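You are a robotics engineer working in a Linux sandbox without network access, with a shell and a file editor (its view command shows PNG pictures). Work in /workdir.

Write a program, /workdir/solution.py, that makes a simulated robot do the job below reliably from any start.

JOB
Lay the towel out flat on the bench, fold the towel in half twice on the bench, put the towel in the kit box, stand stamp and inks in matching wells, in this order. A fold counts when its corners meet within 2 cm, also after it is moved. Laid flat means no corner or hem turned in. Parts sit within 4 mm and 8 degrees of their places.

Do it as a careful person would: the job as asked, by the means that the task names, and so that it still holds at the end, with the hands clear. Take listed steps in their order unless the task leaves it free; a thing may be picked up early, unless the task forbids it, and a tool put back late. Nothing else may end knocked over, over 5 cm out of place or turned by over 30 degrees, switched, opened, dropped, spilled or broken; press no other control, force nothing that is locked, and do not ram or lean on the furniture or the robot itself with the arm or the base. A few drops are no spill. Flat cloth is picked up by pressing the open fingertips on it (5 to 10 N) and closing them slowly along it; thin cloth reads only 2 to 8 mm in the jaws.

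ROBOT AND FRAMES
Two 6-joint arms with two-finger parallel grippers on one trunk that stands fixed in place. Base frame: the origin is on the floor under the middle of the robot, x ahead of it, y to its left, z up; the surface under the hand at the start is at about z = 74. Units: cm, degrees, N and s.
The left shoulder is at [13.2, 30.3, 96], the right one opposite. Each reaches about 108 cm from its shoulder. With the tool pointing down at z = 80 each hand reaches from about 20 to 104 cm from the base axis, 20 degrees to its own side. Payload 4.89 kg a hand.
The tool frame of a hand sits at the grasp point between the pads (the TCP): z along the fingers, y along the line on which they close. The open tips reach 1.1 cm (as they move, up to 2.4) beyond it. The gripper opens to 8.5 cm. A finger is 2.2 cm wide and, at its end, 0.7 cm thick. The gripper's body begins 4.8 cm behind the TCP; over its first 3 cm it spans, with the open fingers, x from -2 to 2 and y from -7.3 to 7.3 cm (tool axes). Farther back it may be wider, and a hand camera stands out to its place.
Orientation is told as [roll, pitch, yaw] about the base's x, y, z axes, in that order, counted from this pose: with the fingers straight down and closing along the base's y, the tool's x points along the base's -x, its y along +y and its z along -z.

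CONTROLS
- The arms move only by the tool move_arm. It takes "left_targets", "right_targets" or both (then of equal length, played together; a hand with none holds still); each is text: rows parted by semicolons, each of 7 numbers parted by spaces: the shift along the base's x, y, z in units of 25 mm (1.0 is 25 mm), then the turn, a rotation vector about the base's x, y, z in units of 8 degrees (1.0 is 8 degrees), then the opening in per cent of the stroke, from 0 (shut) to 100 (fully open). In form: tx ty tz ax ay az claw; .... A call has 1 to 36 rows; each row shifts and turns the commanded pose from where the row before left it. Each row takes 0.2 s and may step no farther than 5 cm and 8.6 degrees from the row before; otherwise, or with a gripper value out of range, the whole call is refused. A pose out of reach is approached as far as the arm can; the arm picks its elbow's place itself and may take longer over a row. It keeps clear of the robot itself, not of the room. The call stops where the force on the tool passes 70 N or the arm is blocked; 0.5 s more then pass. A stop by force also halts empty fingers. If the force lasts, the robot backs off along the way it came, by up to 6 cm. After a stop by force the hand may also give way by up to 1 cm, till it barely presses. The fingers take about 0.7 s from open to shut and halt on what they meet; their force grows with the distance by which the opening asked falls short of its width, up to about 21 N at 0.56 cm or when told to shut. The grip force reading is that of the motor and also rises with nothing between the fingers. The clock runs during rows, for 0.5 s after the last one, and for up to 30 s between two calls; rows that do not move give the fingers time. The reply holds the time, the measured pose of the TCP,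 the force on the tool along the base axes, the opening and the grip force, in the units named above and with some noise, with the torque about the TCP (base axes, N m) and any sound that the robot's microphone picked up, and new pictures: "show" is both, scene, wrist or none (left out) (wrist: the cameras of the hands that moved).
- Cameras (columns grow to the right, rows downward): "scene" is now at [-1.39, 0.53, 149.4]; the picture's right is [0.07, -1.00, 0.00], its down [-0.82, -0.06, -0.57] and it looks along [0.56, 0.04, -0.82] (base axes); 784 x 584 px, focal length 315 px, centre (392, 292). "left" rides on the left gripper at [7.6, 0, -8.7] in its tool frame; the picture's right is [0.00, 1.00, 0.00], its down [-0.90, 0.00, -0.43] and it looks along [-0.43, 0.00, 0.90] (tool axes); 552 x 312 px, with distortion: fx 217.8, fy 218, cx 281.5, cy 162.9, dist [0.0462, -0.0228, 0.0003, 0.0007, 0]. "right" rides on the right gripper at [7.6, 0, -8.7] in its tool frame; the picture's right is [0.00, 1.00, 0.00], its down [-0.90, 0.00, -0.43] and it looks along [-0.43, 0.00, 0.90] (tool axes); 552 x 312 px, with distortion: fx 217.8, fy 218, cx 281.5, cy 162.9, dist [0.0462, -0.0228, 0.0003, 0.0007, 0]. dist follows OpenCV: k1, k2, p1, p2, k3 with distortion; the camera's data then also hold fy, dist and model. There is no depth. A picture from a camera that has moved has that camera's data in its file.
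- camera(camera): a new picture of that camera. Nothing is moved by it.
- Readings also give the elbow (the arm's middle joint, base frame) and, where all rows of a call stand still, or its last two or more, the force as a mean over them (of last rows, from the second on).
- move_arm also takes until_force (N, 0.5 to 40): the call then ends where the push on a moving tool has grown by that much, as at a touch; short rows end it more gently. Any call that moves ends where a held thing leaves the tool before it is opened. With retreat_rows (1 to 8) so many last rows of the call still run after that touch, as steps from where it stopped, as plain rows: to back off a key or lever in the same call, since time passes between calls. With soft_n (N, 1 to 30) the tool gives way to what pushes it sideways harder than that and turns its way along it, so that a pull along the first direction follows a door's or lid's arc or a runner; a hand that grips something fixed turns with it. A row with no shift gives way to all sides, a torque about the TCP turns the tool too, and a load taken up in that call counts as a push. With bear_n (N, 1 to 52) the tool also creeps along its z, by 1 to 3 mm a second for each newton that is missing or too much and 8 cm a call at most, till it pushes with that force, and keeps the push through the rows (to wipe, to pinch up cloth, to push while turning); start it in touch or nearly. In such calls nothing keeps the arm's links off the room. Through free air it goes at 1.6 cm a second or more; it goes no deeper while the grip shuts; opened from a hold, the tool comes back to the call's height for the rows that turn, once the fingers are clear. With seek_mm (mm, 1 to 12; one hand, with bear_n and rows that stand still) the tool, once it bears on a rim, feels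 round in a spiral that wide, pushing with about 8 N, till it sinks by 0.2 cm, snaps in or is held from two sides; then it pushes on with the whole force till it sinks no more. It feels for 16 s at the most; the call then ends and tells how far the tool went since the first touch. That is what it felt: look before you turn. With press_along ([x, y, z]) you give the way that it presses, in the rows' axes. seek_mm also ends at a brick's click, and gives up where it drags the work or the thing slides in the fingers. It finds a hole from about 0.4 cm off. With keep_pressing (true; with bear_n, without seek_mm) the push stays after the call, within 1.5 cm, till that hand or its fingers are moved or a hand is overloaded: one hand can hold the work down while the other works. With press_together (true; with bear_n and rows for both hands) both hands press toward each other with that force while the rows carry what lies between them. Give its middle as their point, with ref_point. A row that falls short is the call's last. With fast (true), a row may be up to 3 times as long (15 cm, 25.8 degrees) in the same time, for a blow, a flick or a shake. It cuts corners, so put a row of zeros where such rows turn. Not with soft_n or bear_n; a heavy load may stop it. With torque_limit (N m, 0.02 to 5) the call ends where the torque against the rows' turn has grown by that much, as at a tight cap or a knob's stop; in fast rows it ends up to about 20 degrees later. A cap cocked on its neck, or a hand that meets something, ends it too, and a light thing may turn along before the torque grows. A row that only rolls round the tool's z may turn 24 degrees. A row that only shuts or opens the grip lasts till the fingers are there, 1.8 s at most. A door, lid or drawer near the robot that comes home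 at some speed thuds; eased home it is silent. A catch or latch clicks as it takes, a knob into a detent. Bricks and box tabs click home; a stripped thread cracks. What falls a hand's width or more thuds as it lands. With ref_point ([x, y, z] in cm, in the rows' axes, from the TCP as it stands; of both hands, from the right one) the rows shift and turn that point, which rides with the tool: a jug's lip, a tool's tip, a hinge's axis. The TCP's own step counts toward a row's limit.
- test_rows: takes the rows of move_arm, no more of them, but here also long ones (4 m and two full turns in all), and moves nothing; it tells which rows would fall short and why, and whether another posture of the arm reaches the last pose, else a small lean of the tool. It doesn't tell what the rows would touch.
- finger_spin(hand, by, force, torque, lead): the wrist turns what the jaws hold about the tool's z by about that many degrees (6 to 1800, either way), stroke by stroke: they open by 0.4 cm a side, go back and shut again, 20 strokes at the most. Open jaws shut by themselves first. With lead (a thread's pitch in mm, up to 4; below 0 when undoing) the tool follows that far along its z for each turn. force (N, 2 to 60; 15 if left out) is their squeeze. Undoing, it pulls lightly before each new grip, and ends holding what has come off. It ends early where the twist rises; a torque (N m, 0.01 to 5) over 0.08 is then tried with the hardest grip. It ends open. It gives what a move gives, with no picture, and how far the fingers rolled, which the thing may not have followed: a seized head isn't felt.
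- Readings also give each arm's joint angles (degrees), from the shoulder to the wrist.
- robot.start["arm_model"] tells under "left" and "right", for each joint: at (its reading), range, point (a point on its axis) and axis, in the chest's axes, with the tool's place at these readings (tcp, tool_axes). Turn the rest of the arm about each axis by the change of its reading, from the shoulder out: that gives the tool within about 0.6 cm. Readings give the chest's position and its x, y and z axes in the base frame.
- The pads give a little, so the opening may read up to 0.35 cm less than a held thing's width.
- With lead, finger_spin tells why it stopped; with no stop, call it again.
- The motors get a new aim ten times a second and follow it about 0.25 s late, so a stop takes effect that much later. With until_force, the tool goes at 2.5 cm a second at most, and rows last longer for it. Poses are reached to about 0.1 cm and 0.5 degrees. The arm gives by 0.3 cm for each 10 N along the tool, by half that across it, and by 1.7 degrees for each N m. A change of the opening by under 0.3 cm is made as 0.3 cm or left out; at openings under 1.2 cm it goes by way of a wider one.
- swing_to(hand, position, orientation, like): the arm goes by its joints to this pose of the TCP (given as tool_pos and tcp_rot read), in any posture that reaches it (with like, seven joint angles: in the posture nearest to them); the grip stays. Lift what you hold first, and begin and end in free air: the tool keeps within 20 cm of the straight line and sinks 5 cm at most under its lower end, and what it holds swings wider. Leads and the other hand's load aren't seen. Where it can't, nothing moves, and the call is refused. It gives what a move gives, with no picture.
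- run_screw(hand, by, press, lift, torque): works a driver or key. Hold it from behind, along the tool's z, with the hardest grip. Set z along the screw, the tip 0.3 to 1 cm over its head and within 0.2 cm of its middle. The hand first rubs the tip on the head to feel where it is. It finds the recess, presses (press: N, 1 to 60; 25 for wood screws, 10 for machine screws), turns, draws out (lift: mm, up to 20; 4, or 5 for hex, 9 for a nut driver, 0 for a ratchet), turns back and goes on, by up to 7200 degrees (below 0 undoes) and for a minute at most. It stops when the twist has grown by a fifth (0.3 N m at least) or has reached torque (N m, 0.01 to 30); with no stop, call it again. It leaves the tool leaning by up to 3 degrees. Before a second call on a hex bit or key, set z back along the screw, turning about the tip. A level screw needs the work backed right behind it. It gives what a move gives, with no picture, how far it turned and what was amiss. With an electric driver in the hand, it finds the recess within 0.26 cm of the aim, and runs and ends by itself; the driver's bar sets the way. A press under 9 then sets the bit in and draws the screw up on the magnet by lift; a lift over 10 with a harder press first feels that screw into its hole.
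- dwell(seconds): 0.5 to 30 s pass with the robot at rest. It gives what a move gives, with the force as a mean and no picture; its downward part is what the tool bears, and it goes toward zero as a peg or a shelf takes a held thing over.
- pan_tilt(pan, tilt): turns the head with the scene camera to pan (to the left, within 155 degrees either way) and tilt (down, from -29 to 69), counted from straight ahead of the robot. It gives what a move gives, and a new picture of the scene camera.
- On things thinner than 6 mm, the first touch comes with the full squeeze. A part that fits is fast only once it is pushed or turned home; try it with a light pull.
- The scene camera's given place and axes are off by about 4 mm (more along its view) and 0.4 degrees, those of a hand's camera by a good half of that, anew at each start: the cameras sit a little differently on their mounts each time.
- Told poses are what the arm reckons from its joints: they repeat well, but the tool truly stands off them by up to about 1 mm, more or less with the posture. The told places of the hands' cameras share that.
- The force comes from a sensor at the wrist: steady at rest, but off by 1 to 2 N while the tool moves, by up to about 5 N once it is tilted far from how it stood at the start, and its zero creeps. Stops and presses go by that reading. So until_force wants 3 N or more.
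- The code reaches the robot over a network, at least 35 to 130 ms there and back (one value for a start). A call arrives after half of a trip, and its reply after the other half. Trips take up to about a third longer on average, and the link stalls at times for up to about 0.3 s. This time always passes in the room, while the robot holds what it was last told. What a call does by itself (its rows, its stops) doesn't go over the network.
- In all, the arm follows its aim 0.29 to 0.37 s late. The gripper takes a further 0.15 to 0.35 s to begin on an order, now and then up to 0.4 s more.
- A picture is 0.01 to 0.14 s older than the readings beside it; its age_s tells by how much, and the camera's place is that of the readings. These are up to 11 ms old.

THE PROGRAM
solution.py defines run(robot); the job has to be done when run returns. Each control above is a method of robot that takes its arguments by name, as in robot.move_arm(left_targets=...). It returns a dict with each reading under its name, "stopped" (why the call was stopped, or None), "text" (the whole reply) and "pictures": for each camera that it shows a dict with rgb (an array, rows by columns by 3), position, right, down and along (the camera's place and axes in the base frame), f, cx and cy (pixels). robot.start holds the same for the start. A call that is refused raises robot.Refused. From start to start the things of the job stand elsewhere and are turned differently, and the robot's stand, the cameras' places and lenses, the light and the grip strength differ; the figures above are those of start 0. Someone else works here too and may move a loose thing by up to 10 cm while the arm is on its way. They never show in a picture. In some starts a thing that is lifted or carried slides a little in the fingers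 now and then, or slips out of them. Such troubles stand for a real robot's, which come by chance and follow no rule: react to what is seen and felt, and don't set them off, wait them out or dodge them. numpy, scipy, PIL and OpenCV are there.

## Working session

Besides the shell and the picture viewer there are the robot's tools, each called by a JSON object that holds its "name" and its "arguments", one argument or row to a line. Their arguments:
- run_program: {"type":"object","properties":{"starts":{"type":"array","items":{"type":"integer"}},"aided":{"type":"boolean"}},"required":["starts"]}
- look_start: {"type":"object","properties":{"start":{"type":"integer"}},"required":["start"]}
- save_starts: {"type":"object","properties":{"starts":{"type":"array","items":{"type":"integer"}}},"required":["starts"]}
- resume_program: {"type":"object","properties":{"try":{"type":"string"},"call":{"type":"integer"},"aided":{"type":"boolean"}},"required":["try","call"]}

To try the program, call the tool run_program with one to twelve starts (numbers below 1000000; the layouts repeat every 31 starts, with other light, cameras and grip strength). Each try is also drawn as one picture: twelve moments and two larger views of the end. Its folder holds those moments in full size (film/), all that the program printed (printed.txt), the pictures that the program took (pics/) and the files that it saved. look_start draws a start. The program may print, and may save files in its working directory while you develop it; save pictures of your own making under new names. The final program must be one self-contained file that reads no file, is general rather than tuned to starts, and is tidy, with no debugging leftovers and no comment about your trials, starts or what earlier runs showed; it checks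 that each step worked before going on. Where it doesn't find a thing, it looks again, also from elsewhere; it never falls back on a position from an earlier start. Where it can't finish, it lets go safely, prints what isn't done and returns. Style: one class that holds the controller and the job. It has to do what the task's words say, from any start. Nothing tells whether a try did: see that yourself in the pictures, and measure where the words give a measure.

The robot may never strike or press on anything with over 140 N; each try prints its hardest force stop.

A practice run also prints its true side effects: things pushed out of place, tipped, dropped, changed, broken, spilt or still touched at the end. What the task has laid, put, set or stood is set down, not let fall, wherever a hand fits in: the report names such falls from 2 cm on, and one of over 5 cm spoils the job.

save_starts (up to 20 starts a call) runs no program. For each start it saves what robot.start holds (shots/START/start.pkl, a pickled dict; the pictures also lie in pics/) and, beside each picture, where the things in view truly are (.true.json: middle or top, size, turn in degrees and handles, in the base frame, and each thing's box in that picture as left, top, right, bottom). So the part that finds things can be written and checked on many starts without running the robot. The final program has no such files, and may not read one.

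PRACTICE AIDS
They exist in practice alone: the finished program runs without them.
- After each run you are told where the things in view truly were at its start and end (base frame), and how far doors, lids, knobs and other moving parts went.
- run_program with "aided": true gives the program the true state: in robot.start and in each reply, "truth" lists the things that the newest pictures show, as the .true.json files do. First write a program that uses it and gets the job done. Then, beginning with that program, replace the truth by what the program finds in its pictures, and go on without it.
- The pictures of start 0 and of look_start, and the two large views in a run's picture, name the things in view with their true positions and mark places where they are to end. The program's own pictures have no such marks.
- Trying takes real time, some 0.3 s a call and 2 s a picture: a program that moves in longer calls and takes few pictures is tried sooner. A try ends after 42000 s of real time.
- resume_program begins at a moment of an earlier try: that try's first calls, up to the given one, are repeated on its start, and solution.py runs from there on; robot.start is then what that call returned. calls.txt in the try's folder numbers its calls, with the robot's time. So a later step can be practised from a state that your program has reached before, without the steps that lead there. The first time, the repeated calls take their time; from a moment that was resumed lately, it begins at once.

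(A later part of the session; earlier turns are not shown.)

```bash
cd /workdir && cat src/50_towel_hold.py src/55_smooth.py
```

```text
    # ------------------------------------------------------------------ handling cloth

    def plan_grips(self, tips, bite=BITES[0], held=None):
        """The best way to pinch a tip with each of these hands, beside those `held`; or None."""
        options = {hand: list(self.grips_on(hand, tip, bite)) for hand, tip in tips.items()}
        options.update({hand: [grip] for hand, grip in (held or {}).items()})
        return self.cheapest(options, bite + 0.8)

    def grips_on(self, hand, tip, bite):
        """The ways to pinch a tip that leave the wrist free to turn it as far as planned.

        One finger stands on the cloth and the other sweeps the tip toward it.
        """
        now, hem = self.pose(hand)[3], tip.hem
        for swing in (0, 15, -15, 30, -30, 42, -42):
            out = self.toward(self.heading(tip.out) + swing)
            across, turns, slant = self.leftward(out), np.zeros(2), 0.0
            if hem:
                slant = np.clip(np.degrees(np.arcsin(SIDE[hand] * out @ hem.left)), 0, 60)
                turns += hem.turn + self.wrap(self.heading(hem.out) - self.heading(out))
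                turns[1] += hem.way * SIDE[hand] * slant
            inset = 2.2 * np.sin(np.radians(swing)) * min(abs(swing) / 45, 1)
            middle = tip.point + inset * across - (bite - 0.8) / 2 * out
            for pose in self.stances(hand, middle, out, 2.0, bite + 0.8):
                twist = abs(self.posture(hand, pose).twist + turns).max()
                if twist < WRIST_RANGE:
                    cost = (abs(swing) / 30 + (np.hypot(*pose[4:6]) / 30) ** 2 + twist / 600
                            + abs(pose[3] - now) / 900)
                    yield SimpleNamespace(pose=pose, out=out, bite=bite, cost=cost, tip=tip, slant=slant,
                                          hung_yaw=pose[3] + turns[0], last_yaw=pose[3] + turns[1])

    def was_laid(self, tip):
        return any(self.gap(tip.point, place) < 6.5 for place in self.laid)

    def stances(self, hand, middle, out, roll, opening, ways=(1,)):
        """The poses that set both fingertips on the bench round a point, one further `out`.

        They lean across the jaws, away from the arm's base (way 1) or toward it (way -1).
        """
        feet = middle + np.outer((-1, 0, 1), (opening / 2 + 0.4) * out)
        if self.footing(feet) < 1.7:
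            return
        outward = self.leftward(out)
        outward *= np.sign(outward @ (middle - self.arms[hand].base[:2]))
        for yaw, way in product(self.heading(out) + np.array([-90, 90]), ways):
            lean, across = 0 if way > 0 else 7, way * outward
            while lean < MAX_LEAN:
                heel = min(lean / 12, 1.0) * across
                pose = self.at(middle + heel, BENCH_Z, yaw, lean * across - roll * out)
                easy = self.comfortable(hand, self.shifted(pose, z=BENCH_Z + 2))
                if easy and self.headroom(pose, opening) > 0.5:
                    yield self.unwound(hand, pose)
                lean += 7 if easy or way < 0 or not lean else 2

    def close_up(self, grips):
        """For each hand, a closer look at the tip that it is about to pinch."""
        poses = {hand: self.viewpoint(hand, grip.tip.point - grip.tip.out, 22, [grip.pose[3]])
                 for hand, grip in grips.items()}
        self.travel(poses, over=BENCH_Z + 8, opening=STROKE)
        return {hand: self.same_tip(self.silhouette([self.picture(hand)], grip.tip.point, 13, 0.07),
                                    grip.tip) for hand, grip in grips.items()}

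    def same_tip(self, shape, tip, within=4.0):
        """A tip seen before, moved to where a closer view shows it."""
        tips = [other for other in (self.tips_of(shape) if shape else [])
                if self.gap(other.point, tip.point) < within and other.out @ tip.out > 0.2]
        if not tips:
            raise RuntimeError("the towel is not where it was")
        same = min(tips, key=lambda other: other.blunt + self.gap(other.point, tip.point) / 3)
        return self.changed(tip, point=same.point, out=tip.out if same.out @ tip.out > 0.85 else same.out)

    def pinch(self, grips, thickness=0.0):
        """Press the open fingertips on the cloth and shut them, the inner one staying in place."""
        self.touch_down({hand: grip.pose for hand, grip in grips.items()},
                        {hand: grip.bite + 0.8 for hand, grip in grips.items()})
        force, rows = (10, 10) if thickness else (8, 7)
        self.stroke({hand: grip.out for hand, grip in grips.items()}, 0.0, force, (4, rows, 3),
                    thickness)
        self.lift(grips, 1.5, step=1.0)

    def touch_down(self, poses, openings):
        """Bring the hands over these poses and lower each until its fingertips rest there."""
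        self.opening.update(openings)
        self.travel({hand: self.shifted(pose, z=BENCH_Z + 2.8) for hand, pose in poses.items()},
                    over=BENCH_Z + 9)
        self.settle(poses)

    def settle(self, poses):
        for hand, pose in poses.items():
            self.move({hand: [self.shifted(pose, z=BENCH_Z - 1.2)]}, step=0.4, ease=1, until_force=3.5)

    def stroke(self, ways, opening, force, timing, thickness=0.0):
        """Bear on the cloth and move the jaws, one finger staying put and one going its way.

        `timing` counts the rows before, during and after the jaws' motion.
        """
        before, during, after = timing
        rows = {}
        for hand, way in ways.items():
            widths = np.linspace(self.opening[hand], opening, during + 1)
            widths = np.pad(widths, (before, after), "edge")
            shifts = widths / 2 - 0.005 * (-1) ** np.arange(len(widths))
            sinking = self.shortening(np.maximum(widths, widths[0]))
            changes = np.column_stack([np.outer(shifts, way), -sinking, 0 * widths,
                                       -np.outer(self.roll_over(thickness, widths), way)])
            rows[hand] = self.rows_along(hand, self.pose(hand) + changes - changes[0])
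            rows[hand][:, 6] = 100 * widths[1:] / STROKE
            self.opening[hand] = opening
        self.send(rows, bear_n=force)

    @staticmethod
    def roll_over(step, opening):
        """The roll that sets the outer fingertip lower than the inner one by this step."""
        return np.minimum(np.degrees(step / (opening + 0.7)), 16 * abs(step))

    @staticmethod
    def shortening(opening):
        """How far the fingertips draw back as the jaws open."""
        return 1.3 * (np.maximum(opening, 0) / STROKE) ** 2.5

    def lift(self, hands, by, **options):
        return self.move({hand: [self.raised(self.pose(hand), by)] for hand in hands}, **options)

    def holding(self):
        return [hand for hand in HANDS if self.opening[hand] == 0 and self.width(hand) > 0.06]

    def carry(self, paths, **options):
        """A move with cloth in the hands, which must still be there afterwards."""
        self.go(paths, **options)
        if set(paths) - set(self.holding()):
            raise RuntimeError("the towel slipped from a hand")

    def laying_pose(self, hand, point, z, yaw, out):
        """A pose for setting an edge down with the fingers sloping along the cloth."""
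        other = OTHER[hand]
        beside = self.parked(other)
        if other in self.holding():
            beside = self.shifted(self.risen(other, z), point - self.pose(hand)[:2], z)
        for slope in (35, 28, 20, 10, 0):
            pose = self.leaned(hand, self.at(point, z, yaw, -slope * out))
            if (not self.posture(hand, pose).cramped
                    and not self.overhang(hand, self.shifted(pose, 2.5 * out))
                    and self.room_between({hand: pose, other: beside}) > ARM_GAP
                    and min(self.headroom(self.shifted(pose, by), 1.6) for by in (0, 2 * out)) > 0.7):
                break
        return pose

    def release(self, outs, draw=3.5):
        """Open the hands and draw them out from under the cloth."""
        self.set_jaws(outs, 1.6)
        poses = {hand: self.pose(hand) for hand in outs}
        self.move({hand: [self.shifted(pose, (draw - 1) * outs[hand], pose[2] + 0.5),
                          self.shifted(pose, draw * outs[hand], pose[2] + 3),
                          self.at(pose[:2] + draw * outs[hand], BENCH_Z + 8, pose[3])]
                   for hand, pose in poses.items()}, step=2.5)
        self.shake_off(outs)

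    def release_corners(self, hem, ahead):
        """Let go of two laid corners; one whose tip is doubled under is left standing."""
        outs = {hand: self.toward(self.pose(hand)[3] + 90) for hand in HANDS}
        outs = {hand: hem.way * np.sign(out @ ahead) * out for hand, out in outs.items()}
        self.laid = [self.pose(hand)[:2] + 2 * outs[hand] for hand in HANDS]
        tucked = [hand for hand in HANDS if self.width(hand) > DOUBLED and hem.way == hem.side]
        if tucked:
            self.move({hand: [self.at(self.pose(hand)[:2] + 0.7 * outs[hand], BENCH_Z + 0.5,
                                      self.pose(hand)[3])] for hand in tucked})
        self.release({hand: out * (hand not in tucked) for hand, out in outs.items()})

    def shake_off(self, hands):
        """Open wide before rising, so that no cloth stays draped on a finger."""
        self.set_jaws(hands, STROKE)
        self.lift(hands, 5)

    def put_down(self):
        """Lower whatever cloth is held onto a free part of the bench and take the hands away."""
        hands = self.holding()
        if len(hands) == 2 and self.pose("right")[2] > BENCH_Z + 20:
            self.set_jaws([hands.pop()], STROKE)
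        paths = {hand: [self.shifted(self.pose(hand), z=BENCH_Z + 3)] for hand in hands}
        if len(hands) == 1 and self.pose(hands[0])[2] > BENCH_Z + 20:
            pose, points = self.pose(hands[0]), self.bench.grid.points[..., :2]
            cost = np.linalg.norm(points - pose[:2], axis=2)
            cost += 9 * np.maximum(14 - np.minimum(self.bench.clear, self.bench.inside), 0)
            for hand in {"left", *hands}:
                cost += 9 * np.maximum(np.linalg.norm(points - self.arms[hand].base[:2], axis=2) - 90, 0)
            above = self.at(points.reshape(-1, 2)[cost.argmin()], BENCH_Z + 50, pose[3])
            paths = {hands[0]: [above, self.shifted(above, z=BENCH_Z + 4)]}
            self.towel_near = above[:2]
            self.make_way(hands[0], paths[hands[0]])
        if hands:
            self.move(paths, step=3.0, ease=6)
        self.set_jaws(HANDS, 3.0)
        self.move({hand: [self.risen(hand, BENCH_Z + 8)] for hand in HANDS})
        self.shake_off(HANDS)

    # ------------------------------------------------------------------ laying the towel flat

    def lay_flat(self):
        """Work on the towel until its outline is the whole rectangle, and give that outline.

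        What is folded on top is scooped outward; what is tucked under comes on top when the
        towel is turned over.
        """
        areas, tolerance = [], 1.1
        for _ in range(30):
            try:
                shape = self.find_towel()
                if self.lies_open(shape):
                    shape, flat = self.smooth_out(shape, tolerance)
                    if flat:
                        return shape
                    tolerance = min(tolerance + 0.1, 1.4)
                areas.append(shape.area)
                stuck = len(areas) > 4 and max(areas[-4:]) < 1.03 * max(areas[:-4])
                pairs = [] if stuck and shape.area < 0.9 * TOWEL_AREA else self.likely_pairs(shape)
                if (pairs and pairs[0].doubt < 3 and not self.best_pair(pairs[:1])
                        and any(self.tug(shape, tip) for tip in pairs[0].ends)):
                    continue
                grips = self.best_pair(pairs)
                if grips:
                    self.spread(grips)
                else:
                    areas = []
                    self.draw_out(shape)
            except RuntimeError:
                self.put_down()
        raise RuntimeError("the towel would not lie flat")

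    def lies_open(self, shape):
        sides, corners = self.misfit(shape, TOWEL_SHORT, TOWEL_LONG)
        return sides < 3.6 and corners < 4.2

    def draw_out(self, shape):
        """Take the likeliest corner in the left hand and trail the towel out from it."""
        def cost(grip):
            return (grip.tip.angle / 30 + 0.3 * grip.cost + 2 * self.misses_at(grip.tip)
                    - self.gap(grip.tip.point, shape.centre) / 8)

        grips = [grip for tip in self.tips_of(shape) if self.clearance(tip.point) > 1.5
                 for grip in self.grips_on("left", tip, BITES[0])]
        if grips:
            self.take({"left": min(grips, key=cost)}, (3.4, 4.2, 5.4))
            self.trail()
        else:
            self.fetch(shape)

    def fetch(self, shape):
        """Take the towel by its middle and set it down where its corners can be got at."""
        grips = [SimpleNamespace(hand=hand, pose=pose, out=out, bite=6.0)
                 for hand in HANDS for out in self.toward(np.arange(0, 180, 30)).T
                 for pose in self.stances(hand, shape.centre, out, 0.0, 6.8)]
        grip = min(grips, key=lambda grip: np.hypot(*grip.pose[4:6]) + abs(grip.pose[3]) / 30, default=None)
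        if grip is None:
            raise RuntimeError("the towel is out of reach")
        self.pinch({grip.hand: grip})
        self.lift([grip.hand], 45, step=3.0)
        self.put_down()

    def misses_at(self, tip):
        return sum(self.gap(tip.point, point) < 3 for point in self.misses)

    def take(self, grips, bites=BITES):
        """Look closely and pinch, again where a hand gets no firm hold.  Gives the grips made."""
        held = {}
        for bite in bites:
            self.misses += [grip.tip.point for hand, grip in grips.items() if hand not in held]
            tips = self.close_up({hand: grip for hand, grip in grips.items() if hand not in held})
            grips = self.plan_grips(tips, bite, held) or self.plan_grips(
                {hand: self.changed(tip, point=tip.point - tip.out) for hand, tip in tips.items()}, bite, held)
            if grips is None:
                self.misses += 3 * [tip.point for tip in tips.values()]
                break
            self.pinch({hand: grips[hand] for hand in tips})
            held = {hand: grip for hand, grip in grips.items() if self.width(hand) > FIRM}
            if len(held) == len(grips):
                self.misses = []
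                return grips
            self.release({hand: grip.out for hand, grip in grips.items() if hand not in held})
        raise RuntimeError("a corner could not be pinched")

    def trail(self):
        """Let the towel hang from the left hand, then lay it in a line toward the right one."""
        def merit(line):
            spans = {hand: np.linalg.norm(line - arm.base[:2], axis=1)
                     for hand, arm in self.arms.items()}
< truncated lines 286-307 >
... None."""
        left = self.unit(tips["left"].point - tips["right"].point)
        ahead = -self.leftward(left)
        side = FAR if (tips["left"].out + tips["right"].out) @ ahead > 0 else NEAR
        hem = SimpleNamespace(left=left, out=side * ahead, side=side, way=way,
                              turn=self.wrap(self.heading(self.site.left) - self.heading(left)))
        return self.plan_grips({hand: self.changed(tip, hem=hem) for hand, tip in tips.items()})

    def doubt(self, shape, first, second):
        """How unlikely two tips are to be the ends of a long hem or, less useful, of a diagonal."""
        span, share = self.gap(first.point, second.point), shape.area / TOWEL_AREA
        beside = (shape.outline - first.point) @ self.leftward(self.unit(second.point - first.point))
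        as_hem = (max(TOWEL_LONG - 4 - span, 3 * (span - TOWEL_LONG - 0.5), 0) / 4
                  + max(min(beside.max(), -beside.min()) - 3, 0) / (16 if share > 0.5 else 6)
                  + 1.6 * (0.7 - self.runs_with_weave(shape, first.point, second.point))
                  + 2 * (share < 0.33))
        as_diagonal = 1.7 + 2 * (share > 0.5) + max(TOWEL_DIAGONAL - 7 - span, 0) / 4
        return min(as_hem, as_diagonal) + sum(0.8 * tip.blunt + 0.2 * self.misses_at(tip)
                                              for tip in (first, second))

    def likely_pairs(self, shape):
        """Pairs of tips to spread the towel by, the most promising first; rather not those just laid."""
        pairs, wide_open = [], shape.area > 0.65 * TOWEL_AREA
        for ends in combinations([tip for tip in self.tips_of(shape) if tip.angle < 147], 2):
            first, second = (tip.point for tip in ends)
            if (self.gap(first, second) > TOWEL_SHORT + 3
                    or wide_open and abs((first - second) @ self.site.left) > TOWEL_SHORT - 2):
                nearness = (shape.centre - (first + second) / 2) @ self.site.ahead
                doubt = self.doubt(shape, *ends) + wide_open * nearness / 20
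                pairs.append(SimpleNamespace(ends=ends, doubt=doubt + 1.5 * all(map(self.was_laid, ends))))
        return sorted(pairs, key=lambda pair: pair.doubt)

    def best_pair(self, pairs):
        """Grips on the most promising pair of tips that the hands can take; or None."""
        best, least = None, 4.5
        for pair in pairs:
            for left, right in permutations(pair.ends):
                if pair.doubt > least or self.unit(left.point - right.point) @ self.site.left < -0.2:
                    continue
                grips = self.plan_pair({"left": left, "right": right}, NEAR)
                if grips:
                    cost = pair.doubt + 0.1 * sum(grip.cost for grip in grips.values())
                    if cost < least:
                        best, least = grips, cost
        return best

    def tug(self, shape, tip):
        """Draw a tip toward the site if no hand has room or reach for it.  True if that was done."""
        reach = min(self.gap(tip.point, arm.base) for arm in self.arms.values())
        if (self.elbow_room(tip.point + tip.out) > 3 and reach < 95) or self.misses_at(tip) > 1:
            return False
        self.misses.append(tip.point)
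        way = self.unit(self.site.centre - tip.point)
        for depth, share, hand in product((13, 9), (0.0, 0.5, 1.0), HANDS):
            track = tip.point + depth * self.unit((1 - share) * way - share * tip.out) + np.outer((0, 6), way)
            if (cv2.pointPolygonTest(np.float32(shape.outline), tuple(track[0]), True) > 3
                    and self.elbow_room(track).min() > 3 and self.shove({hand: track})):
                return True
        return False

    def tauten(self, most, shares):
        """Draw the hands apart until the cloth pulls.  Gives the span at which it is just taut."""
        across = (self.pose("left") - self.pose("right"))[:2]
        extra = most * self.unit(across) - across
        self.move({hand: [self.shifted(self.pose(hand), SIDE[hand] * share * extra)]
                   for hand, share in shares.items()},
                  step=0.4 * max(shares.values()) ** 1.5, ease=1, until_force=3)
        return self.gap(*map(self.pose, HANDS)) - 1.2

    def spread(self, grips):
        """Hang the towel from two corners, pull it taut, and lay it on the site."""
        grips = self.take(grips)
        hem, starts = grips["left"].tip.hem, {hand: self.pose(hand) for hand in HANDS}
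        span = self.gap(*starts.values()) - 1.5
        aside, paths = min(span - TOWEL_LONG + 5, 0) / 2, {}
        for hand, grip in grips.items():
            hung = self.at(self.on_site(0, aside + SIDE[hand] * span / 2), BENCH_Z, grip.hung_yaw)
            paths[hand] = self.arc(starts[hand], hung, ((0.2, 20), (1, TOWEL_SHORT + 4)))
        self.carry(paths, step=3.5, ease=6)
        span = self.tauten(TOWEL_DIAGONAL, {"left": 1.0, "right": 0.0})
        if self.holding() == ["left"] or (span < TOWEL_SHORT and len(self.holding()) == 2):
            self.set_jaws(["right"], STROKE)
            self.trail()
            return
        berth = self.berth(grips, span)
        self.fling(grips, span, berth)
        for hand, grip in grips.items():
            places = berth.middle + SIDE[hand] * np.outer(np.arange(span / 2, 12, -0.5), berth.left)
            out = -self.toward(self.heading(berth.ahead) - SIDE[hand] * grip.slant)
            place = next((place for place in places if self.elbow_room(place + 3 * out) > 2.6), places[-1])
            last = self.laying_pose(hand, place, BENCH_Z + 1.0, grip.last_yaw + berth.turn, out)
            paths[hand] = self.arc(self.pose(hand), last, ((0.89, 3.0), (1, 1.0)))
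        self.carry(paths, step=2.5, ease=3)
        self.release_corners(hem, berth.ahead)
        self.towel_near = self.site.centre

    def berth(self, grips, span):
        """Where to lay the line between the hands: a hem on the site, a diagonal where it has room."""
        def placed(drop, turn=0, ahead=0, left=0):
            angle = self.site.angle + turn
            return SimpleNamespace(middle=self.on_site(ahead, left) + (PAD_SHORT - drop) * self.toward(angle),
                                   ahead=self.toward(angle), left=self.toward(angle + 90), turn=turn, drop=drop)

        def trouble(berth):
            margins = []
            for hand, grip in grips.items():
                tips = berth.middle + [SIDE[hand] * (span / 2 + 2.5) * berth.left,
                                       SIDE[hand] * 9 * berth.left + berth.drop * berth.ahead]
                twist = self.posture(hand, self.at(tips[0], BENCH_Z, 0.0)).twist + grip.last_yaw + berth.turn
                margins += [*self.elbow_room(tips) - 4, (WRIST_RANGE - abs(twist)) / 2,
                            *0.6 * (102 - np.linalg.norm(tips - self.arms[hand].base[:2], axis=1))]
            return np.exp(-0.6 * np.array(margins)).sum() + abs(berth.turn) / 60

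        if span < TOWEL_LONG:
            return placed(TOWEL_SHORT - 2.2)
        return min((placed(TOWEL_AREA / TOWEL_DIAGONAL, *change)
                    for change in product(range(-28, 15, 7), range(-6, 10, 3), range(-6, 10, 3))), key=trouble)

    def fling(self, grips, span, berth):
        """Swing the hanging towel out and back down, so that its free hem lands trailing."""
        reach = min(berth.drop + 6.5, self.bench.depth - 8 - berth.middle @ self.bench.back)
        paths = {}
        for hand, grip in grips.items():
            place = berth.middle + reach * berth.ahead + SIDE[hand] * (span - 0.6) / 2 * berth.left
            farthest = self.allowed(hand, self.at(place, BENCH_Z + berth.drop + 4.3, grip.hung_yaw + berth.turn))
            paths[hand] = [self.raised(self.shifted(farthest, ahead * berth.ahead), up) for ahead, up in FLING]
        self.carry({hand: path[:1] for hand, path in paths.items()}, step=3.0, ease=5)
        self.play({hand: self.pose(hand) + path[1:] - path[0] for hand, path in paths.items()},
                  [1] * (len(FLING) - 1), fast=True)


    # ------------------------------------------------------------------ smoothing

    def smooth_out(self, shape, tolerance):
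        """Sweep out turned edges while that helps.  Gives the outline, and whether it is flat."""
        if not self.well_placed(shape) and self.slide(shape):
            shape = self.find_towel()
        totals = [np.inf, np.inf]
        while True:
            shape = self.scan(shape)
            if not self.lies_open(shape):
                return shape, False
            flaws = [flaw for flaw in self.flaws_of(shape) if flaw.size > 0.9]
            flat = all(flaw.size < tolerance for flaw in flaws)
            totals.append(sum(flaw.size for flaw in flaws))
            if not flaws or totals[-1] > 0.8 * totals[-2 if flat else -3]:
                return shape, flat
            self.iron(flaws)

    def well_placed(self, shape):
        """Whether an open towel lies clear on the bench, with room for the hands at its corners."""
        room = min(self.clearance(shape.outline).min(), self.on_bench(shape.outline).min() - 1)
        return self.gap(shape.centre, self.site.centre) < 1.5 or (
            room > 1.0 and all(self.plan_pair(pair, -side) for side, pair in self.corners_of(shape).items()))

    def flaws_of(self, shape):
        """Where an open towel's corners and sides should end, which way, and how much they lack."""
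        box = self.box_round(shape)
        lacks = np.maximum(np.tile([TOWEL_SHORT, TOWEL_LONG], 2) - box.sides - 0.6, 0)
        for i, (corner, size) in enumerate(zip(box.corners, box.missing)):
            along = self.unit(box.corners[i - 3] - corner)
            out = -self.leftward(along)
            crease = shape.outline[np.linalg.norm(shape.outline - corner, axis=1) < 1.1 * size + 0.1]
            yield SimpleNamespace(point=corner, size=size,
                                  out=self.unit(corner - crease.mean(axis=0) + 0.3 * (out - along)))
            way, notch = ((shape.outline - corner) @ np.column_stack([along, -out])).T
            lack = np.interp(way, [0, box.sides[i]], [lacks[i - 1], lacks[i - 3]])
            ends = np.linspace(5, box.sides[i] - 5, 3 + i % 2)
            for first, last in zip(ends, ends[1:]):
                own = (way > first) & (way < last) & (notch < 12)
                worst = np.argmax(np.where(own, notch - 0.05 * abs(way - (first + last) / 2), -np.inf))
                yield SimpleNamespace(point=corner + way[worst] * along + lack[worst] * out, out=out,
                                      size=0.85 * (notch[worst] + lack[worst]))

    def pressings(self, hand, points):
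        """The ways for the shut fingertips to go from point to point on the bench without turning."""
        now, heading = self.pose(hand)[3], self.heading(points[1] - points[0])
        lean = 1.05 * max((self.leaned(hand, self.at(point, BENCH_Z + 2, 0.0))[4:6] for point in points),
                          key=np.linalg.norm)
        for turn in (-90, 90, 0, 180):
            pose = self.unwound(hand, self.at(points[0], BENCH_Z, heading + turn, lean))
            pose[2] += abs(self.turn_of(pose).as_matrix()[2, :2]) @ FINGERTIP_HALVES
            last = self.shifted(pose, points[1] - points[0])
            if all(self.comfortable(hand, end, 0.4) and self.headroom(end, 0.0) > 0.6
                   for end in (pose, last)):
                yield SimpleNamespace(pose=pose, last=last,
                                      cost=(turn % 180 == 0) + abs(pose[3] - now) / 300)

    def iron(self, flaws):
        """Share flaws out between the hands, and work on two at a time where there is room."""
        queues = {hand: [] for hand in HANDS}
        for flaw in flaws:
            leftish = (flaw.point - self.site.centre) @ self.site.left > 0
            for hand in HANDS if leftish else HANDS[::-1]:
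                stands = list(self.ironing_stands(hand, flaw))
                if stands:
                    queues[hand].append(stands)
                    break
        while any(queues.values()):
            options = {hand: queue[0] for hand, queue in queues.items() if queue}
            stands = self.cheapest(options, STROKE) or self.cheapest(dict([options.popitem()]), STROKE)
            self.iron_at(stands)
            for hand in stands:
                queues[hand].pop(0)

    def ironing_stands(self, hand, flaw):
        """The poses in which a hand's wide open fingers straddle a turned edge."""
        crease, behind = flaw.point - flaw.size * flaw.out, max(3.7 - flaw.size, flaw.size - 1.2)
        for swing in (0, 20, -20, 38, -38):
            out = self.toward(self.heading(flaw.out) + swing)
            for pose in self.stances(hand, crease - behind * out, out, 0.0, 6.0):
                cost = abs(swing) + np.hypot(*pose[4:6]) + abs(pose[3] - self.pose(hand)[3]) / 30
                yield SimpleNamespace(pose=pose, out=out, cost=cost, flaw=flaw)

    def iron_at(self, stands):
        """Pin the cloth with one finger, and sweep it outward with the other."""
        roll = self.roll_over(-HOVER, 1.2)
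        self.touch_down({hand: stand.pose - [*3.0 * stand.out, 0, 0, *roll * stand.out]
                         for hand, stand in stands.items()}, dict.fromkeys(stands, 1.2))
        self.stroke({hand: stand.out for hand, stand in stands.items()}, 7.2, 5, (1, 8, 4), -HOVER)
        self.lift(stands, 7, step=1.5, opening=STROKE)

    def slide(self, shape):
        """Press on both ends of the open towel and slide it onto the site.  False if it can't."""
        corners = self.box_round(shape).corners
        middle, left = corners.mean(axis=0), self.unit([1, 1, -1, -1] @ corners)
        leading = np.sign((self.site.centre - middle) @ self.site.ahead)
        for lead, half in product((9 * leading, 0, -9 * leading), (18, 13)):
            if self.shove({hand: [middle - lead * self.leftward(left) + SIDE[hand] * half * left,
                                  self.on_site(lead, SIDE[hand] * half)] for hand in HANDS}):
                self.laid = [self.on_site(*np.array([-self.leftward(left), left]) @ (place - middle))
                             for place in self.laid]
                self.towel_near = self.site.centre
                return True
        return False

    def shove(self, tracks):
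        """Press shut fingertips on the cloth and slide them from point to point, if the arms can."""
        stands = self.cheapest({hand: list(self.pressings(hand, track)) for hand, track in tracks.items()}, 0.0)
        if stands:
            self.travel({hand: self.raised(stand.pose, 0.9) for hand, stand in stands.items()},
                        over=BENCH_Z + 8, opening=0.0)
            self.play({hand: self.pose(hand) + np.outer([0, 1, 1], stand.last - stand.pose)
                       for hand, stand in stands.items()}, [4, 13, 1], bear_n=4, press_along=[0, 0, -1])
            self.lift(stands, 7)
        return bool(stands)
```

```bash
cd /workdir && cat src/40_towel_see.py; cat dev/harness.py
```

```text
    # ------------------------------------------------------------------ seeing the towel

    def cloth_layers(self, picture):
        """The picture repainted in three layers: what is not wood, what surely is, and the stripes."""
        rgb = cv2.GaussianBlur(picture.rgb, (0, 0), 0.9)
        warmth = self.warmth(rgb)
        calm = cv2.GaussianBlur(warmth, (0, 0), 1.0)
        wood = ndimage.binary_erosion(calm > WOOD_WARMTH - 0.11)
        seeds = np.int32(wood + 2 * ndimage.binary_erosion(calm < WOOD_WARMTH - 0.28))
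        relief = np.dstack([100 + 350 * warmth, 120 * np.log(rgb[..., 2] + 30) - 430, 0 * warmth])
        labels = cv2.watershed(np.uint8(np.clip(relief, 0, 255)), seeds)[1:-1, 1:-1]
        cloth = np.pad((labels == 2) + 0.5 * (labels < 0), 1, mode="edge")
        layers = np.float32(np.dstack([cloth, wood, np.log(picture.rgb[..., 0] + 10)]))
        return self.changed(picture, rgb=layers)

    def silhouette(self, pictures, near, half, cell):
        """The towel's outline from above, and where it runs out of sight; None if it isn't seen."""
        grid = self.grid_around(near, half, cell, BENCH_Z + 0.25)
        inside = self.on_bench(grid.points)
        cloth, weights, weave = 0.0, 0.0, 0.0
        for picture in pictures:
            layers, valid = self.sample(self.cloth_layers(picture), grid.points)
            top = np.uint8(inside > 3.5)
            wood = cv2.findNonZero(np.uint8(valid & (layers[..., 1] > 0.5) & (inside > -4)))
            if wood is not None:
                cv2.fillConvexPoly(top, cv2.convexHull(wood), 1)
            ray = grid.points - picture.position
            weight = valid * ray[..., 2] ** 4 / (ray ** 2).sum(axis=2) ** 4
            cloth += weight * layers[..., 0] * top
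            weights += weight
            weave += weight * self.weave_of(layers, cell)
        mask = ndimage.binary_fill_holes(self.largest(self.tidied(cloth > 0.5 * weights, 1, 1)))
        area = mask.sum() * cell ** 2
        if area < 0.7 * half:
            return None
        contour = max(cv2.findContours(np.uint8(mask), cv2.RETR_EXTERNAL, cv2.CHAIN_APPROX_NONE)[0],
                      key=len)[:, 0, ::-1]
        outline = self.evened(grid.origin + cell * contour)
        unseen = np.pad(weights[1:-1, 1:-1] == 0, 1, constant_values=True)
        unseen = np.float32(ndimage.binary_dilation(unseen, iterations=4))
        return SimpleNamespace(outline=outline, cut=self.read(grid, unseen, outline) > 0, area=area,
                               centre=grid.points[mask][:, :2].mean(axis=0), grid=grid,
                               pictures=pictures,
                               weave=ndimage.gaussian_filter(weave, 1.5 / cell))

    def weave_of(self, layers, cell):
        """Which way the stripes run, as complex numbers whose phase is four times their angle."""
        slope = np.dstack(np.gradient(cv2.GaussianBlur(layers[..., 2], (0, 0), 0.2 / cell))) @ [1, 1j]
        within = cv2.erode(np.uint8(layers[..., 0] > 0.5), self.disc(round(0.9 / cell)))
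        return within * abs(slope) * np.exp(4j * np.angle(slope))

    def runs_with_weave(self, shape, start, end):
        """Near 1 if the stripes beside a line follow it all the way, as by an uncovered hem."""
        line, aside = np.linspace(start, end, 24)[3:-3], self.leftward(self.unit(end - start))
        weave = self.read(shape.grid, shape.weave, [line + 2.5 * aside, line - 2.5 * aside])
        agreement = weave * np.exp(-4j * np.radians(self.heading(end - start)))
        return float((agreement.real / (abs(weave) + 0.03 * abs(weave).max() + 1e-30)).mean(axis=1).max())

    @staticmethod
    def evened(contour):
        """A closed contour, smoothed, running anticlockwise in even steps."""
        if cv2.contourArea(np.float32(contour), oriented=True) < 0:
            contour = contour[::-1]
        contour = ndimage.gaussian_filter1d(contour, 1.0, axis=0, mode="wrap")
        contour = np.vstack([contour, contour[0]])
        way = np.concatenate([[0], np.cumsum(np.linalg.norm(np.diff(contour, axis=0), axis=1))])
        steps = np.arange(0, way[-1], OUTLINE_STEP)
        return np.column_stack([np.interp(steps, way, column) for column in contour.T])

    def tips_of(self, shape):
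        """The points of an outline, each with its outward way and how like a corner it is."""
        def arms(length):
            count = round(length / OUTLINE_STEP)
            return (self.unit(np.roll(shape.outline, sign * count, axis=0) - shape.outline)
                    for sign in (1, -1))

        def angles(length):
            back, on = arms(length)
            return np.degrees(np.arctan2(*back.T[::-1]) - np.arctan2(*on.T[::-1])) % 360

        angle = (angles(1.4) + angles(3.0)) / 2
        out = self.unit(np.subtract(*arms(3.0)) @ [[0, 1], [-1, 0]])
        span = round(5 / OUTLINE_STEP)
        peaks = ((angle == ndimage.minimum_filter1d(angle, span, mode="wrap")) & (angle < 160)
                 & ~ndimage.maximum_filter1d(shape.cut, span, mode="wrap"))
        return [SimpleNamespace(point=shape.outline[i], out=out[i], angle=angle[i], hem=None,
                                blunt=np.clip((0.6 * angle[i] + 0.4 * wide - 100) / 25, 0, 3))
                for i, wide in zip(np.flatnonzero(peaks), angles(8.0)[peaks])]

    def look_at(self, target, distance, yaws=(-90, 0, 90)):
        """A picture of a place on the bench, by the left hand unless that is far from it."""
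        spans = {hand: self.gap(target, self.arms[hand].base) for hand in HANDS}
        hand = "left" if 30 < spans["left"] < max(85, spans["right"] + 8) else "right"
        self.travel({hand: self.viewpoint(hand, target, distance, yaws)}, opening=STROKE)
        return self.picture(hand)

    def find_towel(self, distance=52):
        """The whole outline of the towel, from as many pictures as that takes."""
        near = self.towel_near
        for _ in range(2):
            pictures, target = [], near + [0.0, (distance - 36) / 2]
            for _ in range(4):
                pictures.append(self.look_at(target, distance))
                shape = self.silhouette(pictures, near, 55, 0.15)
                if shape is None or shape.cut.sum() < 4:
                    break
                hidden = shape.outline[shape.cut]
                worst = max(hidden, key=lambda p: min(self.gap(p, one.position) for one in pictures))
                target = 0.7 * worst + 0.3 * shape.centre
            if shape is not None:
                self.towel_near = shape.centre
                return shape
            near = self.map_room().towel
        raise RuntimeError("the towel was not found")

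    def overhead(self, hand, point, yaw):
        """The pose whose camera stands straight above a point, or as nearly as the arm allows."""
        outward = self.unit(point - self.arms[hand].base[:2])
        for strain in range(50):
            pose = self.at(point, 0.0, yaw, 3 * min(strain, 12) * outward)
            pose[:3] = np.append(point - max(strain - 12, 0) * outward, BENCH_Z + 25)
            pose[:3] -= self.turn_of(pose).apply(CAMERA_MOUNT)
            if self.posture(hand, pose).spare > 1.2:
                break
        return pose

    def scan(self, shape):
        """An outline seen anew from above its corners, where raised cloth can't hide a gap."""
        pictures, hands_at = [], self.pose("left")[:2] + self.pose("right")[:2]
        for pair in sorted(self.corners_of(shape).values(),
                           key=lambda pair: self.gap(pair["left"].point + pair["right"].point, hands_at)):
            self.travel({hand: self.overhead(hand, corner.point + corner.aside, self.site.angle - 90 * SIDE[hand])
                         for hand, corner in pair.items()}, opening=STROKE)
            pictures += map(self.picture, HANDS)
        seen = self.silhouette(pictures, shape.centre, 40, 0.1)
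        if seen and not seen.cut.any():
            return seen
        shape = self.find_towel()
        return self.silhouette(pictures + shape.pictures, shape.centre, 40, 0.1) or shape

    def box_round(self, shape):
        """The rectangle along an outline's sides, anticlockwise from far left, and its flaws."""
        outline = shape.outline
        rough = self.evened_corners(cv2.boxPoints(cv2.minAreaRect(np.float32(outline))))
        sides = []
        for start, end in zip(rough, np.roll(rough, -1, axis=0)):
            along = self.unit(end - start)
            way, depth = ((outline - start) @ np.column_stack([along, self.leftward(along)])).T
            own = outline[(way > 3) & (way < self.gap(start, end) - 3) & (depth < depth.max() / 2)]
            if len(own) < 10:
                return None
            sides.append(cv2.fitLine(np.float32(own), cv2.DIST_HUBER, 0.2, 0.01, 0.01).reshape(2, 2))
        corners = np.array([self.crossing(sides[i - 1], sides[i]) for i in range(4)])
        far_left = (corners - shape.centre) @ (self.site.ahead + self.site.left)
        corners = np.roll(corners, -far_left.argmax(), axis=0)
        strays = [cv2.pointPolygonTest(np.float32(corners), tuple(point), True) for point in outline]
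        return SimpleNamespace(
            corners=corners, sides=np.linalg.norm(np.roll(corners, -1, axis=0) - corners, axis=1),
            missing=np.array([np.linalg.norm(outline - corner, axis=1).min() for corner in corners]),
            stray=np.abs(strays).max())

    @staticmethod
    def evened_corners(corners):
        return corners if cv2.contourArea(corners, oriented=True) > 0 else corners[::-1]

    @staticmethod
    def crossing(first, second):
        """Where two lines, each a direction and a point, meet."""
        way = np.linalg.lstsq(np.column_stack([first[0], -second[0]]), second[1] - first[1],
                              rcond=None)[0]
        return np.array(first[1] + way[0] * first[0], float)

    def corners_of(self, shape):
        """The corners of the rectangle round an outline, as tips by side and by hand."""
        box, corners = self.box_round(shape), {NEAR: {}, FAR: {}}
        if box is None:
            raise RuntimeError("the towel has lost its shape")
        for rank, (side, hand) in enumerate(((FAR, "left"), (NEAR, "left"),
                                             (NEAR, "right"), (FAR, "right"))):
            before, point, after = box.corners[(rank + np.arange(-1, 2)) % 4]
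            aside, ahead = self.unit(point - np.roll([before, after], rank, axis=0))
            corners[side][hand] = SimpleNamespace(point=point, aside=aside, ahead=ahead,
                                                  out=self.unit(aside + ahead), hem=None,
                                                  size=box.missing[rank])
        return corners

    def misfit(self, shape, deep, wide):
        """How far an outline is from a rectangle of this size on the site: in sides, in corners."""
        box = self.box_round(shape)
        if box is None:
            return np.inf, np.inf
        return abs(box.sides - [deep, wide, deep, wide]).max(), max(box.stray, box.missing.max())


import builtins, pickle, time, sys, traceback
np.set_printoptions(precision=1, suppress=True, linewidth=200)
def log(*a):
    with open('log.txt','a') as f: builtins.print(*a,file=f)
def r1(v): return np.round(np.asarray(v,float),1).tolist()
class Dev(KitJob):
    def __init__(self, robot):
        super().__init__(robot); self.n=0; self.truth={}; self.t0=time.time(); self.note(robot.start,'start')
    def note(self,r,control):
        for t in r.get('truth') or []: self.truth[t['name']+('_top' if 'top' in t else '')]=t
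        with open('states.pkl','ab') as f: pickle.dump((self.n,control,{k:v for k,v in self.state.items() if k not in('pictures','truth')},dict(self.truth),dict(self.mount_error)),f)
    limit=1000
    def call(self, control, **kw):
        if self.state['time']-self.robot.start['time']>self.limit: raise TimeoutError('late')
        names=[f.name for f in traceback.extract_stack()[:-1] if f.name not in('call','send','move','go','run','<module>','<dictcomp>','<listcomp>','picture','wrapper') and hasattr(self,f.name)]
        try: r=super().call(control,**kw)
        except self.robot.Refused as e:
            log('REFUSED',control,'/'.join(names),str(e)[:200]); raise
        self.n+=1; self.note(r,control); s=self.state
        hands=[h for h in HANDS if h+'_targets' in kw]
        log(f"{self.n} t{s['time']:.0f} r{time.time()-self.t0:.0f}",'/'.join(names[-3:]),kw.get('camera',''),*[f"{h[0]}{r1(self.pose(h))} F{r1(s[h+'_force'])} w{s[h+'_grip_width']}".replace(', ',',') for h in hands],(r.get('stopped') or '')[:90] if hands else '')
        if 'seek_mm' in kw: log('   ',[l for l in r['text'].split('\n') if 'touch' in l or 'felt' in l or 'drag' in l])
        if getattr(self,'watch',None) and hands: t=self.truth[self.watch]; log('      ',t['centre'],t['yaw'],t['tilt'],self.truth['kit box']['centre'],self.truth['kit box']['yaw'],np.round(self.pose('right'),2).tolist(),s['right_torque'])
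        return r
    def tw(self,tag=''):
        t=self.truth.get('towel')
        if t: log('   TOWEL',tag,str(t['own_corners']).replace(', ',','),t['lies_open'],t['top_z'])
    def keep(self,name,obj):
        pickle.dump(obj,open(name+'.pkl','wb'))
def guarded(f):
    def run(robot):
        j=Dev(robot)
        try: f(j)
        except Exception: log(traceback.format_exc()); print('EXC',traceback.format_exc().split(chr(10))[-2][-90:])
    return run
def traced(name):
    f=getattr(KitJob,name)
    def wrapper(self,*a,**k):
        self.keep('ctx%03d'%self.n,{x:v for x,v in vars(self).items() if x in('bench','box','parts','site','towel_near','mount_error','done','laid','wood_seen')}) if name in('find_towel',) else None
        n0=self.n
        try: r=f(self,*a,**k)
        except RuntimeError as e: log('>>',name,'FAILED at',self.n,str(e)[:90]); raise
        if name in('find_towel','scan'):
            b=self.box_round(r); t=self.truth.get('towel',{})
            if b and t and r.area>1400:
                K=np.array(t['own_corners']); W=self.unit(np.roll(b.corners,-1,0)-b.corners); o=[]
                for i,c in enumerate(b.corners):
                    k=K[np.linalg.norm(K[:,:2]-c,axis=1).argmin()]; o.append(r1([(k[:2]-c)@W[i],-(k[:2]-c)@W[i-1],k[2]-74.1,b.missing[i]]))
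                log('>> CORN',name,self.n,str(o).replace(' ',''))
            log('>> SEEN',self.n,'area',round(r.area/16.27),'true',t.get('lies_open'),*([b.sides,b.missing,round(b.stray,1)] if b else []),'Z',*([np.array(t['own_corners'])[:,2]-74.1,np.linalg.norm(np.diff(np.array(t['own_corners']+t['own_corners'][:1])[:,:2],axis=0),axis=1)] if t else []))
            self.draw(r,f'v{self.n:03d}')
        elif name=='pinch':
            K=np.array(self.truth['towel']['own_corners']) if 'towel' in self.truth else np.zeros((1,3)); out=[]
            for h,g in a[0].items():
                d=K-self.pose(h)[:3]; i=np.linalg.norm(d,axis=1).argmin()
                out+=[h[0],'w',self.width(h),'c%d'%i,np.array([d[i,:2]@g.out,d[i,:2]@self.leftward(g.out),d[i,2]]),'lean',round(np.hypot(*g.pose[4:6])),'sl',round(getattr(g,'slant',0)),'sw',round(self.wrap(self.heading(g.out)-self.heading(getattr(g,'tip',g).out)))]
            log('>> pinch',self.n,*out)
        elif name in('release','put_down'): self.tw()
        if name=='iron_at': log('>> SCOOP',n0,self.n,*[f"{h[0]} {r1(f.flaw.point)} {round(self.heading(f.out))} {f.flaw.size:.1f}".replace(', ',',') for h,f in a[0].items()],'passes',None)
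        if name=='spread': log('>> spread',self.n,'side',a[0]['left'].tip.hem.side,'way',a[0]['left'].tip.hem.way)
        if name=='tauten': log('>> span',round(r,1))
        if name in('trail','put_down','slide'): log('>>',name,'done',self.n)
        return r
    setattr(Dev,name,wrapper)
for name in('find_towel','pinch','release','spread','draw_out','trail','put_down','slide','iron_at','scan','tauten'): traced(name)
def _sil(self,pictures,*a):
    self.last=pictures; return KitJob.silhouette(self,pictures,*a)
def _draw(self,shape,name):
    g=self.grid_around(shape.centre,36,0.2,74.25); W=0; I=0
    for p in self.last:
        rgb,v=self.sample(p,g.points); ray=g.points-p.position; w=(v*(ray[...,2]**2/(ray**2).sum(2))**16)[...,None]; W=W+w; I=I+w*rgb
    im=np.clip(I/(W+1e-30),0,255).astype(np.uint8)[::-1,::-1,::-1].copy()
    px=lambda p:tuple(int(round(v)) for v in (len(im)-1-(np.asarray(p)[:2]-g.origin)/g.cell)[::-1])
    for p,c in zip(shape.outline[::4],shape.cut[::4]): cv2.circle(im,px(p),0,(0,0,255) if c else (0,255,0))
    for t in self.tips_of(shape):
        if t.angle<140: cv2.putText(im,str(round(t.angle)),px(t.point+3*t.out+[-1,2]),0,.35,(0,0,160))
    for i,c in enumerate(self.truth.get('towel',{}).get('own_corners',[])): cv2.circle(im,px(c),3,(255,0,255))
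    cv2.putText(im,name,(3,12),0,.45,(0,0,0)); cv2.imwrite(name+'.png',im)
Dev.silhouette=_sil; Dev.draw=_draw
def resumed(f):
    """for resume_program: finds the earlier try by its start state and restores the job's memory"""
    def run(robot):
        import zlib,base64
        saved=pickle.loads(zlib.decompress(base64.b64decode(SAVED)))
        key=min(saved,key=lambda k:abs(saved[k][0]['time']-robot.start['time'])*0.05+np.linalg.norm(np.subtract(saved[k][0]['left_tool_pos'],robot.start['left_tool_pos']))+np.linalg.norm(np.subtract(saved[k][0]['right_tool_pos'],robot.start['right_tool_pos'])))
        st,ctx=saved[key]
        robot.start.setdefault('arm_model',st['arm_model'])
        for k,v in st.items(): robot.start.setdefault(k,v)
        j=Dev(robot); vars(j).update(ctx); j.key=key; log('>> resumed',key)
        j.bench.grid=j.grid(ROOM,0.5,BENCH_Z); j.bench.inside=np.minimum(np.float32(j.bench.inside),j.bench.grid.points[...,0]-20); j.bench.clear=np.float32(j.bench.clear)
        for h in HANDS:
            if j.width(h)<1: j.opening[h]=0.0
        try: f(j)
        except Exception: log(traceback.format_exc()); print('EXC',traceback.format_exc().split(chr(10))[-2][-90:])
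    return run
def gaps(j,tag):
    if 'towel' not in j.truth: return
    K=np.array(j.truth['towel']['own_corners']); d=lambda a,b:round(float(np.linalg.norm(K[a]-K[b])),1)
    A=np.array([[*j.site.ahead,0],[*j.site.left,0],[0,0,1]]); low=K[:,2].argmin()
    log('>> GAP',tag,j.n,'03/12',d(0,3),d(1,2),*(['01/23',d(0,1),d(2,3),'02/13',d(0,2),d(1,3),str(r1((K-[*K[low,:2],74.1])@A.T)).replace(' ','')] if d(0,1)<25 else [r1(A@(K[0]-K[3])),r1(A@(K[1]-K[2]))]),'top',round(j.truth['towel']['top_z']-74,1))
```

```bash
cd /workdir && python3 - <<'E'
s=open('dev/r.py').read()
i=s.index('def _pr('); k=s.index('_pr0=Dev')
s=s[:i]+'''OPEN2=7.0; BOTH=True; UP2=0.3; BACK=0
def _pr(self,poses,layers):
    if FIRST is None or self.phase!='f2': return _pr0(self,poses,layers)
    self.travel({hand: self.aside(hand, pose) for hand, pose in poses.items()}, opening=RIDGE_OPENING)
    self.go({hand: [self.shifted(pose, z=BENCH_Z + z) for z in (9, 3.5)] for hand, pose in poses.items()})
    self.settle(poses); a,b='left','right'
    self.stroke(dict.fromkeys(HANDS, np.zeros(2)), 0.0, RIDGE_FORCE, (4, 9, 3)); low={h:self.pose(h) for h in HANDS}
    self.lift(HANDS,FIRST,step=1.0); K_(self,'one')
    for h in (b,a)[:1+BOTH]:
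        self.set_jaws([h],OPEN2); self.go({h:[self.raised(low[h],UP2)]},step=1.0); self.picture(h); self.set_jaws([h],0.0); K_(self,'re'+h[0])
        if BACK: self.set_jaws([h],1.3); self.go({h:[self.raised(low[h],FIRST)]},step=1.0); self.set_jaws([h],0.0); K_(self,'up'+h[0])
_co=Dev.crease_of
def _co2(self,*a):
    c=_co(self,*a)
    if FIRST and not BACK and self.phase=='f2': c.drop-=FIRST-UP2
    return c
Dev.crease_of=_co2
'''+s[k:]
open('dev/r.py','w').write(s)
E
dev/v.sh "FIRST=2.6"; ls runs | tail -5; grep -h "pinch_ridge" runs/054*/log.txt | tail -7 | cut -c1-220
```

```text
07:32:45
053_start1
054_start1
055_start1
056_start1
057_start1
26 t228 r116 lift_and_lay/pinch_ridge/travel  l[48.8,31.3,88.3,-5.4,3.4,-0.1] F[0.3,-0.5,0.3] w4.6 r[60.8,5.9,87.0,167.0,-3.1,0.4] F[-0.3,-0.1,-0.1] w4.64 
27 t230 r116 lift_and_lay/pinch_ridge/travel  l[48.6,31.2,87.0,-1.8,3.4,0.2] F[-0.1,-0.1,0.4] w4.6 r[61.4,6.9,87.0,178.4,-3.7,0.2] F[-0.4,0.4,-0.1] w4.64 
28 t232 r118 halve/lift_and_lay/pinch_ridge  l[48.6,19.3,77.4,-1.3,7.0,-0.5] F[0.1,-0.1,0.0] w4.6 r[61.3,18.9,77.5,178.7,-6.8,0.1] F[-0.2,0.5,0.4] w4.64 
29 t234 r121 lift_and_lay/pinch_ridge/settle  l[48.6,19.3,74.0,-1.3,7.0,-0.5] F[0.0,-0.6,2.0] w4.6 stopped in row 11 (left hand): the force on the tool changed by as much as was asked; the 
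30 t237 r129 lift_and_lay/pinch_ridge/settle  r[61.5,18.9,74.2,178.7,-6.8,0.1] F[-1.1,0.3,1.6] w4.64 stopped in row 11 (right hand): the force on the tool changed by as much as was asked; the
31 t249 r190 lift_and_lay/pinch_ridge/stroke  l[48.5,19.3,74.3,-1.4,6.7,-0.2] F[0.3,-0.2,2.2] w0.57 r[61.5,19.0,74.4,178.5,-6.5,0.3] F[-2.4,1.7,11.6] w0.23 
32 t251 r198 lift_and_lay/pinch_ridge/lift  l[48.6,19.2,77.1,-1.3,6.9,-0.3] F[0.2,-0.7,-0.9] w0.57 r[61.4,18.9,76.8,178.5,-6.8,0.2] F[-0.2,1.1,-0.2] w0.23 
```

{"name": "resume_program", "arguments": {
  "try": "054_start1",
  "call": 96,
  "aided": true
}}

```text
start 1: the program ran to its end; ended at 284 s after 31 calls; force stops 0; side effects: none; picture: runs/058_start1/film.png
truly, at the start (base frame, cm): towel middle [75.6, 25.4, 76.8], its own corners [[71.7, 38.5, 74.1], [82.8, 27.7, 74.1], [62.9, 14.8, 74.1], [74.1, 34.4, 78.4]], 15% lying open; bench top [82.3, -29.5, 74.0], turned -90.0 degrees; kit box top [58.8, -21.2, 74.5], turned -90.0 degrees; dot stamp middle [59.9, -47.3, 77.6], turned -177.0 degrees; red ink pot middle [66.5, -47.0, 76.9], turned -87.0 degrees; yellow ink pot middle [53.4, -47.7, 76.9], turned -87.0 degrees; green ink pot middle [46.8, -48.0, 76.9], turned -87.0 degrees; blue ink pot middle [73.1, -46.6, 76.9], turned -87.0 degrees; ink tray middle [59.9, -47.3, 74.5], turned -87.0 degrees; kit box middle [58.8, -24.5, 75.8], turned -90.0 degrees
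truly, at the end (base frame, cm): towel middle [58.0, 10.2, 74.4], its own corners [[65.8, 22.7, 74.1], [69.0, 18.3, 74.3], [69.4, 17.1, 74.1], [68.7, 19.0, 74.3]], 27% lying open; bench top [82.3, -29.5, 74.0], turned -90.0 degrees; kit box top [58.8, -21.2, 74.5], turned -90.0 degrees; dot stamp middle [59.9, -47.3, 77.6], turned -177.0 degrees; red ink pot middle [66.5, -47.0, 76.9], turned -87.0 degrees; yellow ink pot middle [53.4, -47.7, 76.9], turned -87.0 degrees; green ink pot middle [46.8, -48.0, 76.9], turned -87.0 degrees; blue ink pot middle [73.1, -46.6, 76.9], turned -87.0 degrees; kit box middle [58.8, -24.5, 75.8], turned -90.0 degrees; ink tray middle [59.9, -47.3, 74.5], turned -87.0 degrees
K f2.one 10 [[-22.4,7.2,0.0],[21.3,8.1,0.0],[21.3,8.1,0.4],[-21.7,7.3,0.2]] | 0.7 0.4 | top 4.2 w 0.34 0.23
K f2.rer 15 [[-21.9,7.5,0.0],[20.3,9.0,0.0],[20.0,9.2,0.4],[-20.4,8.0,0.1]] | 1.6 0.5 | top 4.0 w 0.34 0.46
K f2.rel 20 [[-21.7,6.8,0.0],[20.3,8.9,0.0],[20.0,9.1,0.4],[-20.3,7.3,0.1]] | 1.5 0.5 | top 3.7 w 0.34 0.46
K f2.hang 22 [[-2.4,2.9,0.0],[-0.5,7.6,0.2],[0.9,8.9,1.3],[-1.2,8.1,1.3]] | 5.4 2.2 5.1 2.2 6.9 1.3 | top 24.2 w 0.34 0.42
K f2.laid 24 [[-23.3,3.8,0.0],[-20.0,8.1,0.2],[-19.0,8.8,0.0],[-20.6,7.6,0.2]] | 4.7 1.3 5.4 2.0 6.7 0.8 | top 4.1 w 0.42 0.42
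K f2.see 31 [[-23.2,3.9,0.0],[-19.9,8.2,0.2],[-18.9,8.9,0.0],[-20.5,7.7,0.2]] | 4.7 1.3 5.4 2.0 6.7 0.8 | top 2.3 w 8.51 1.79
```

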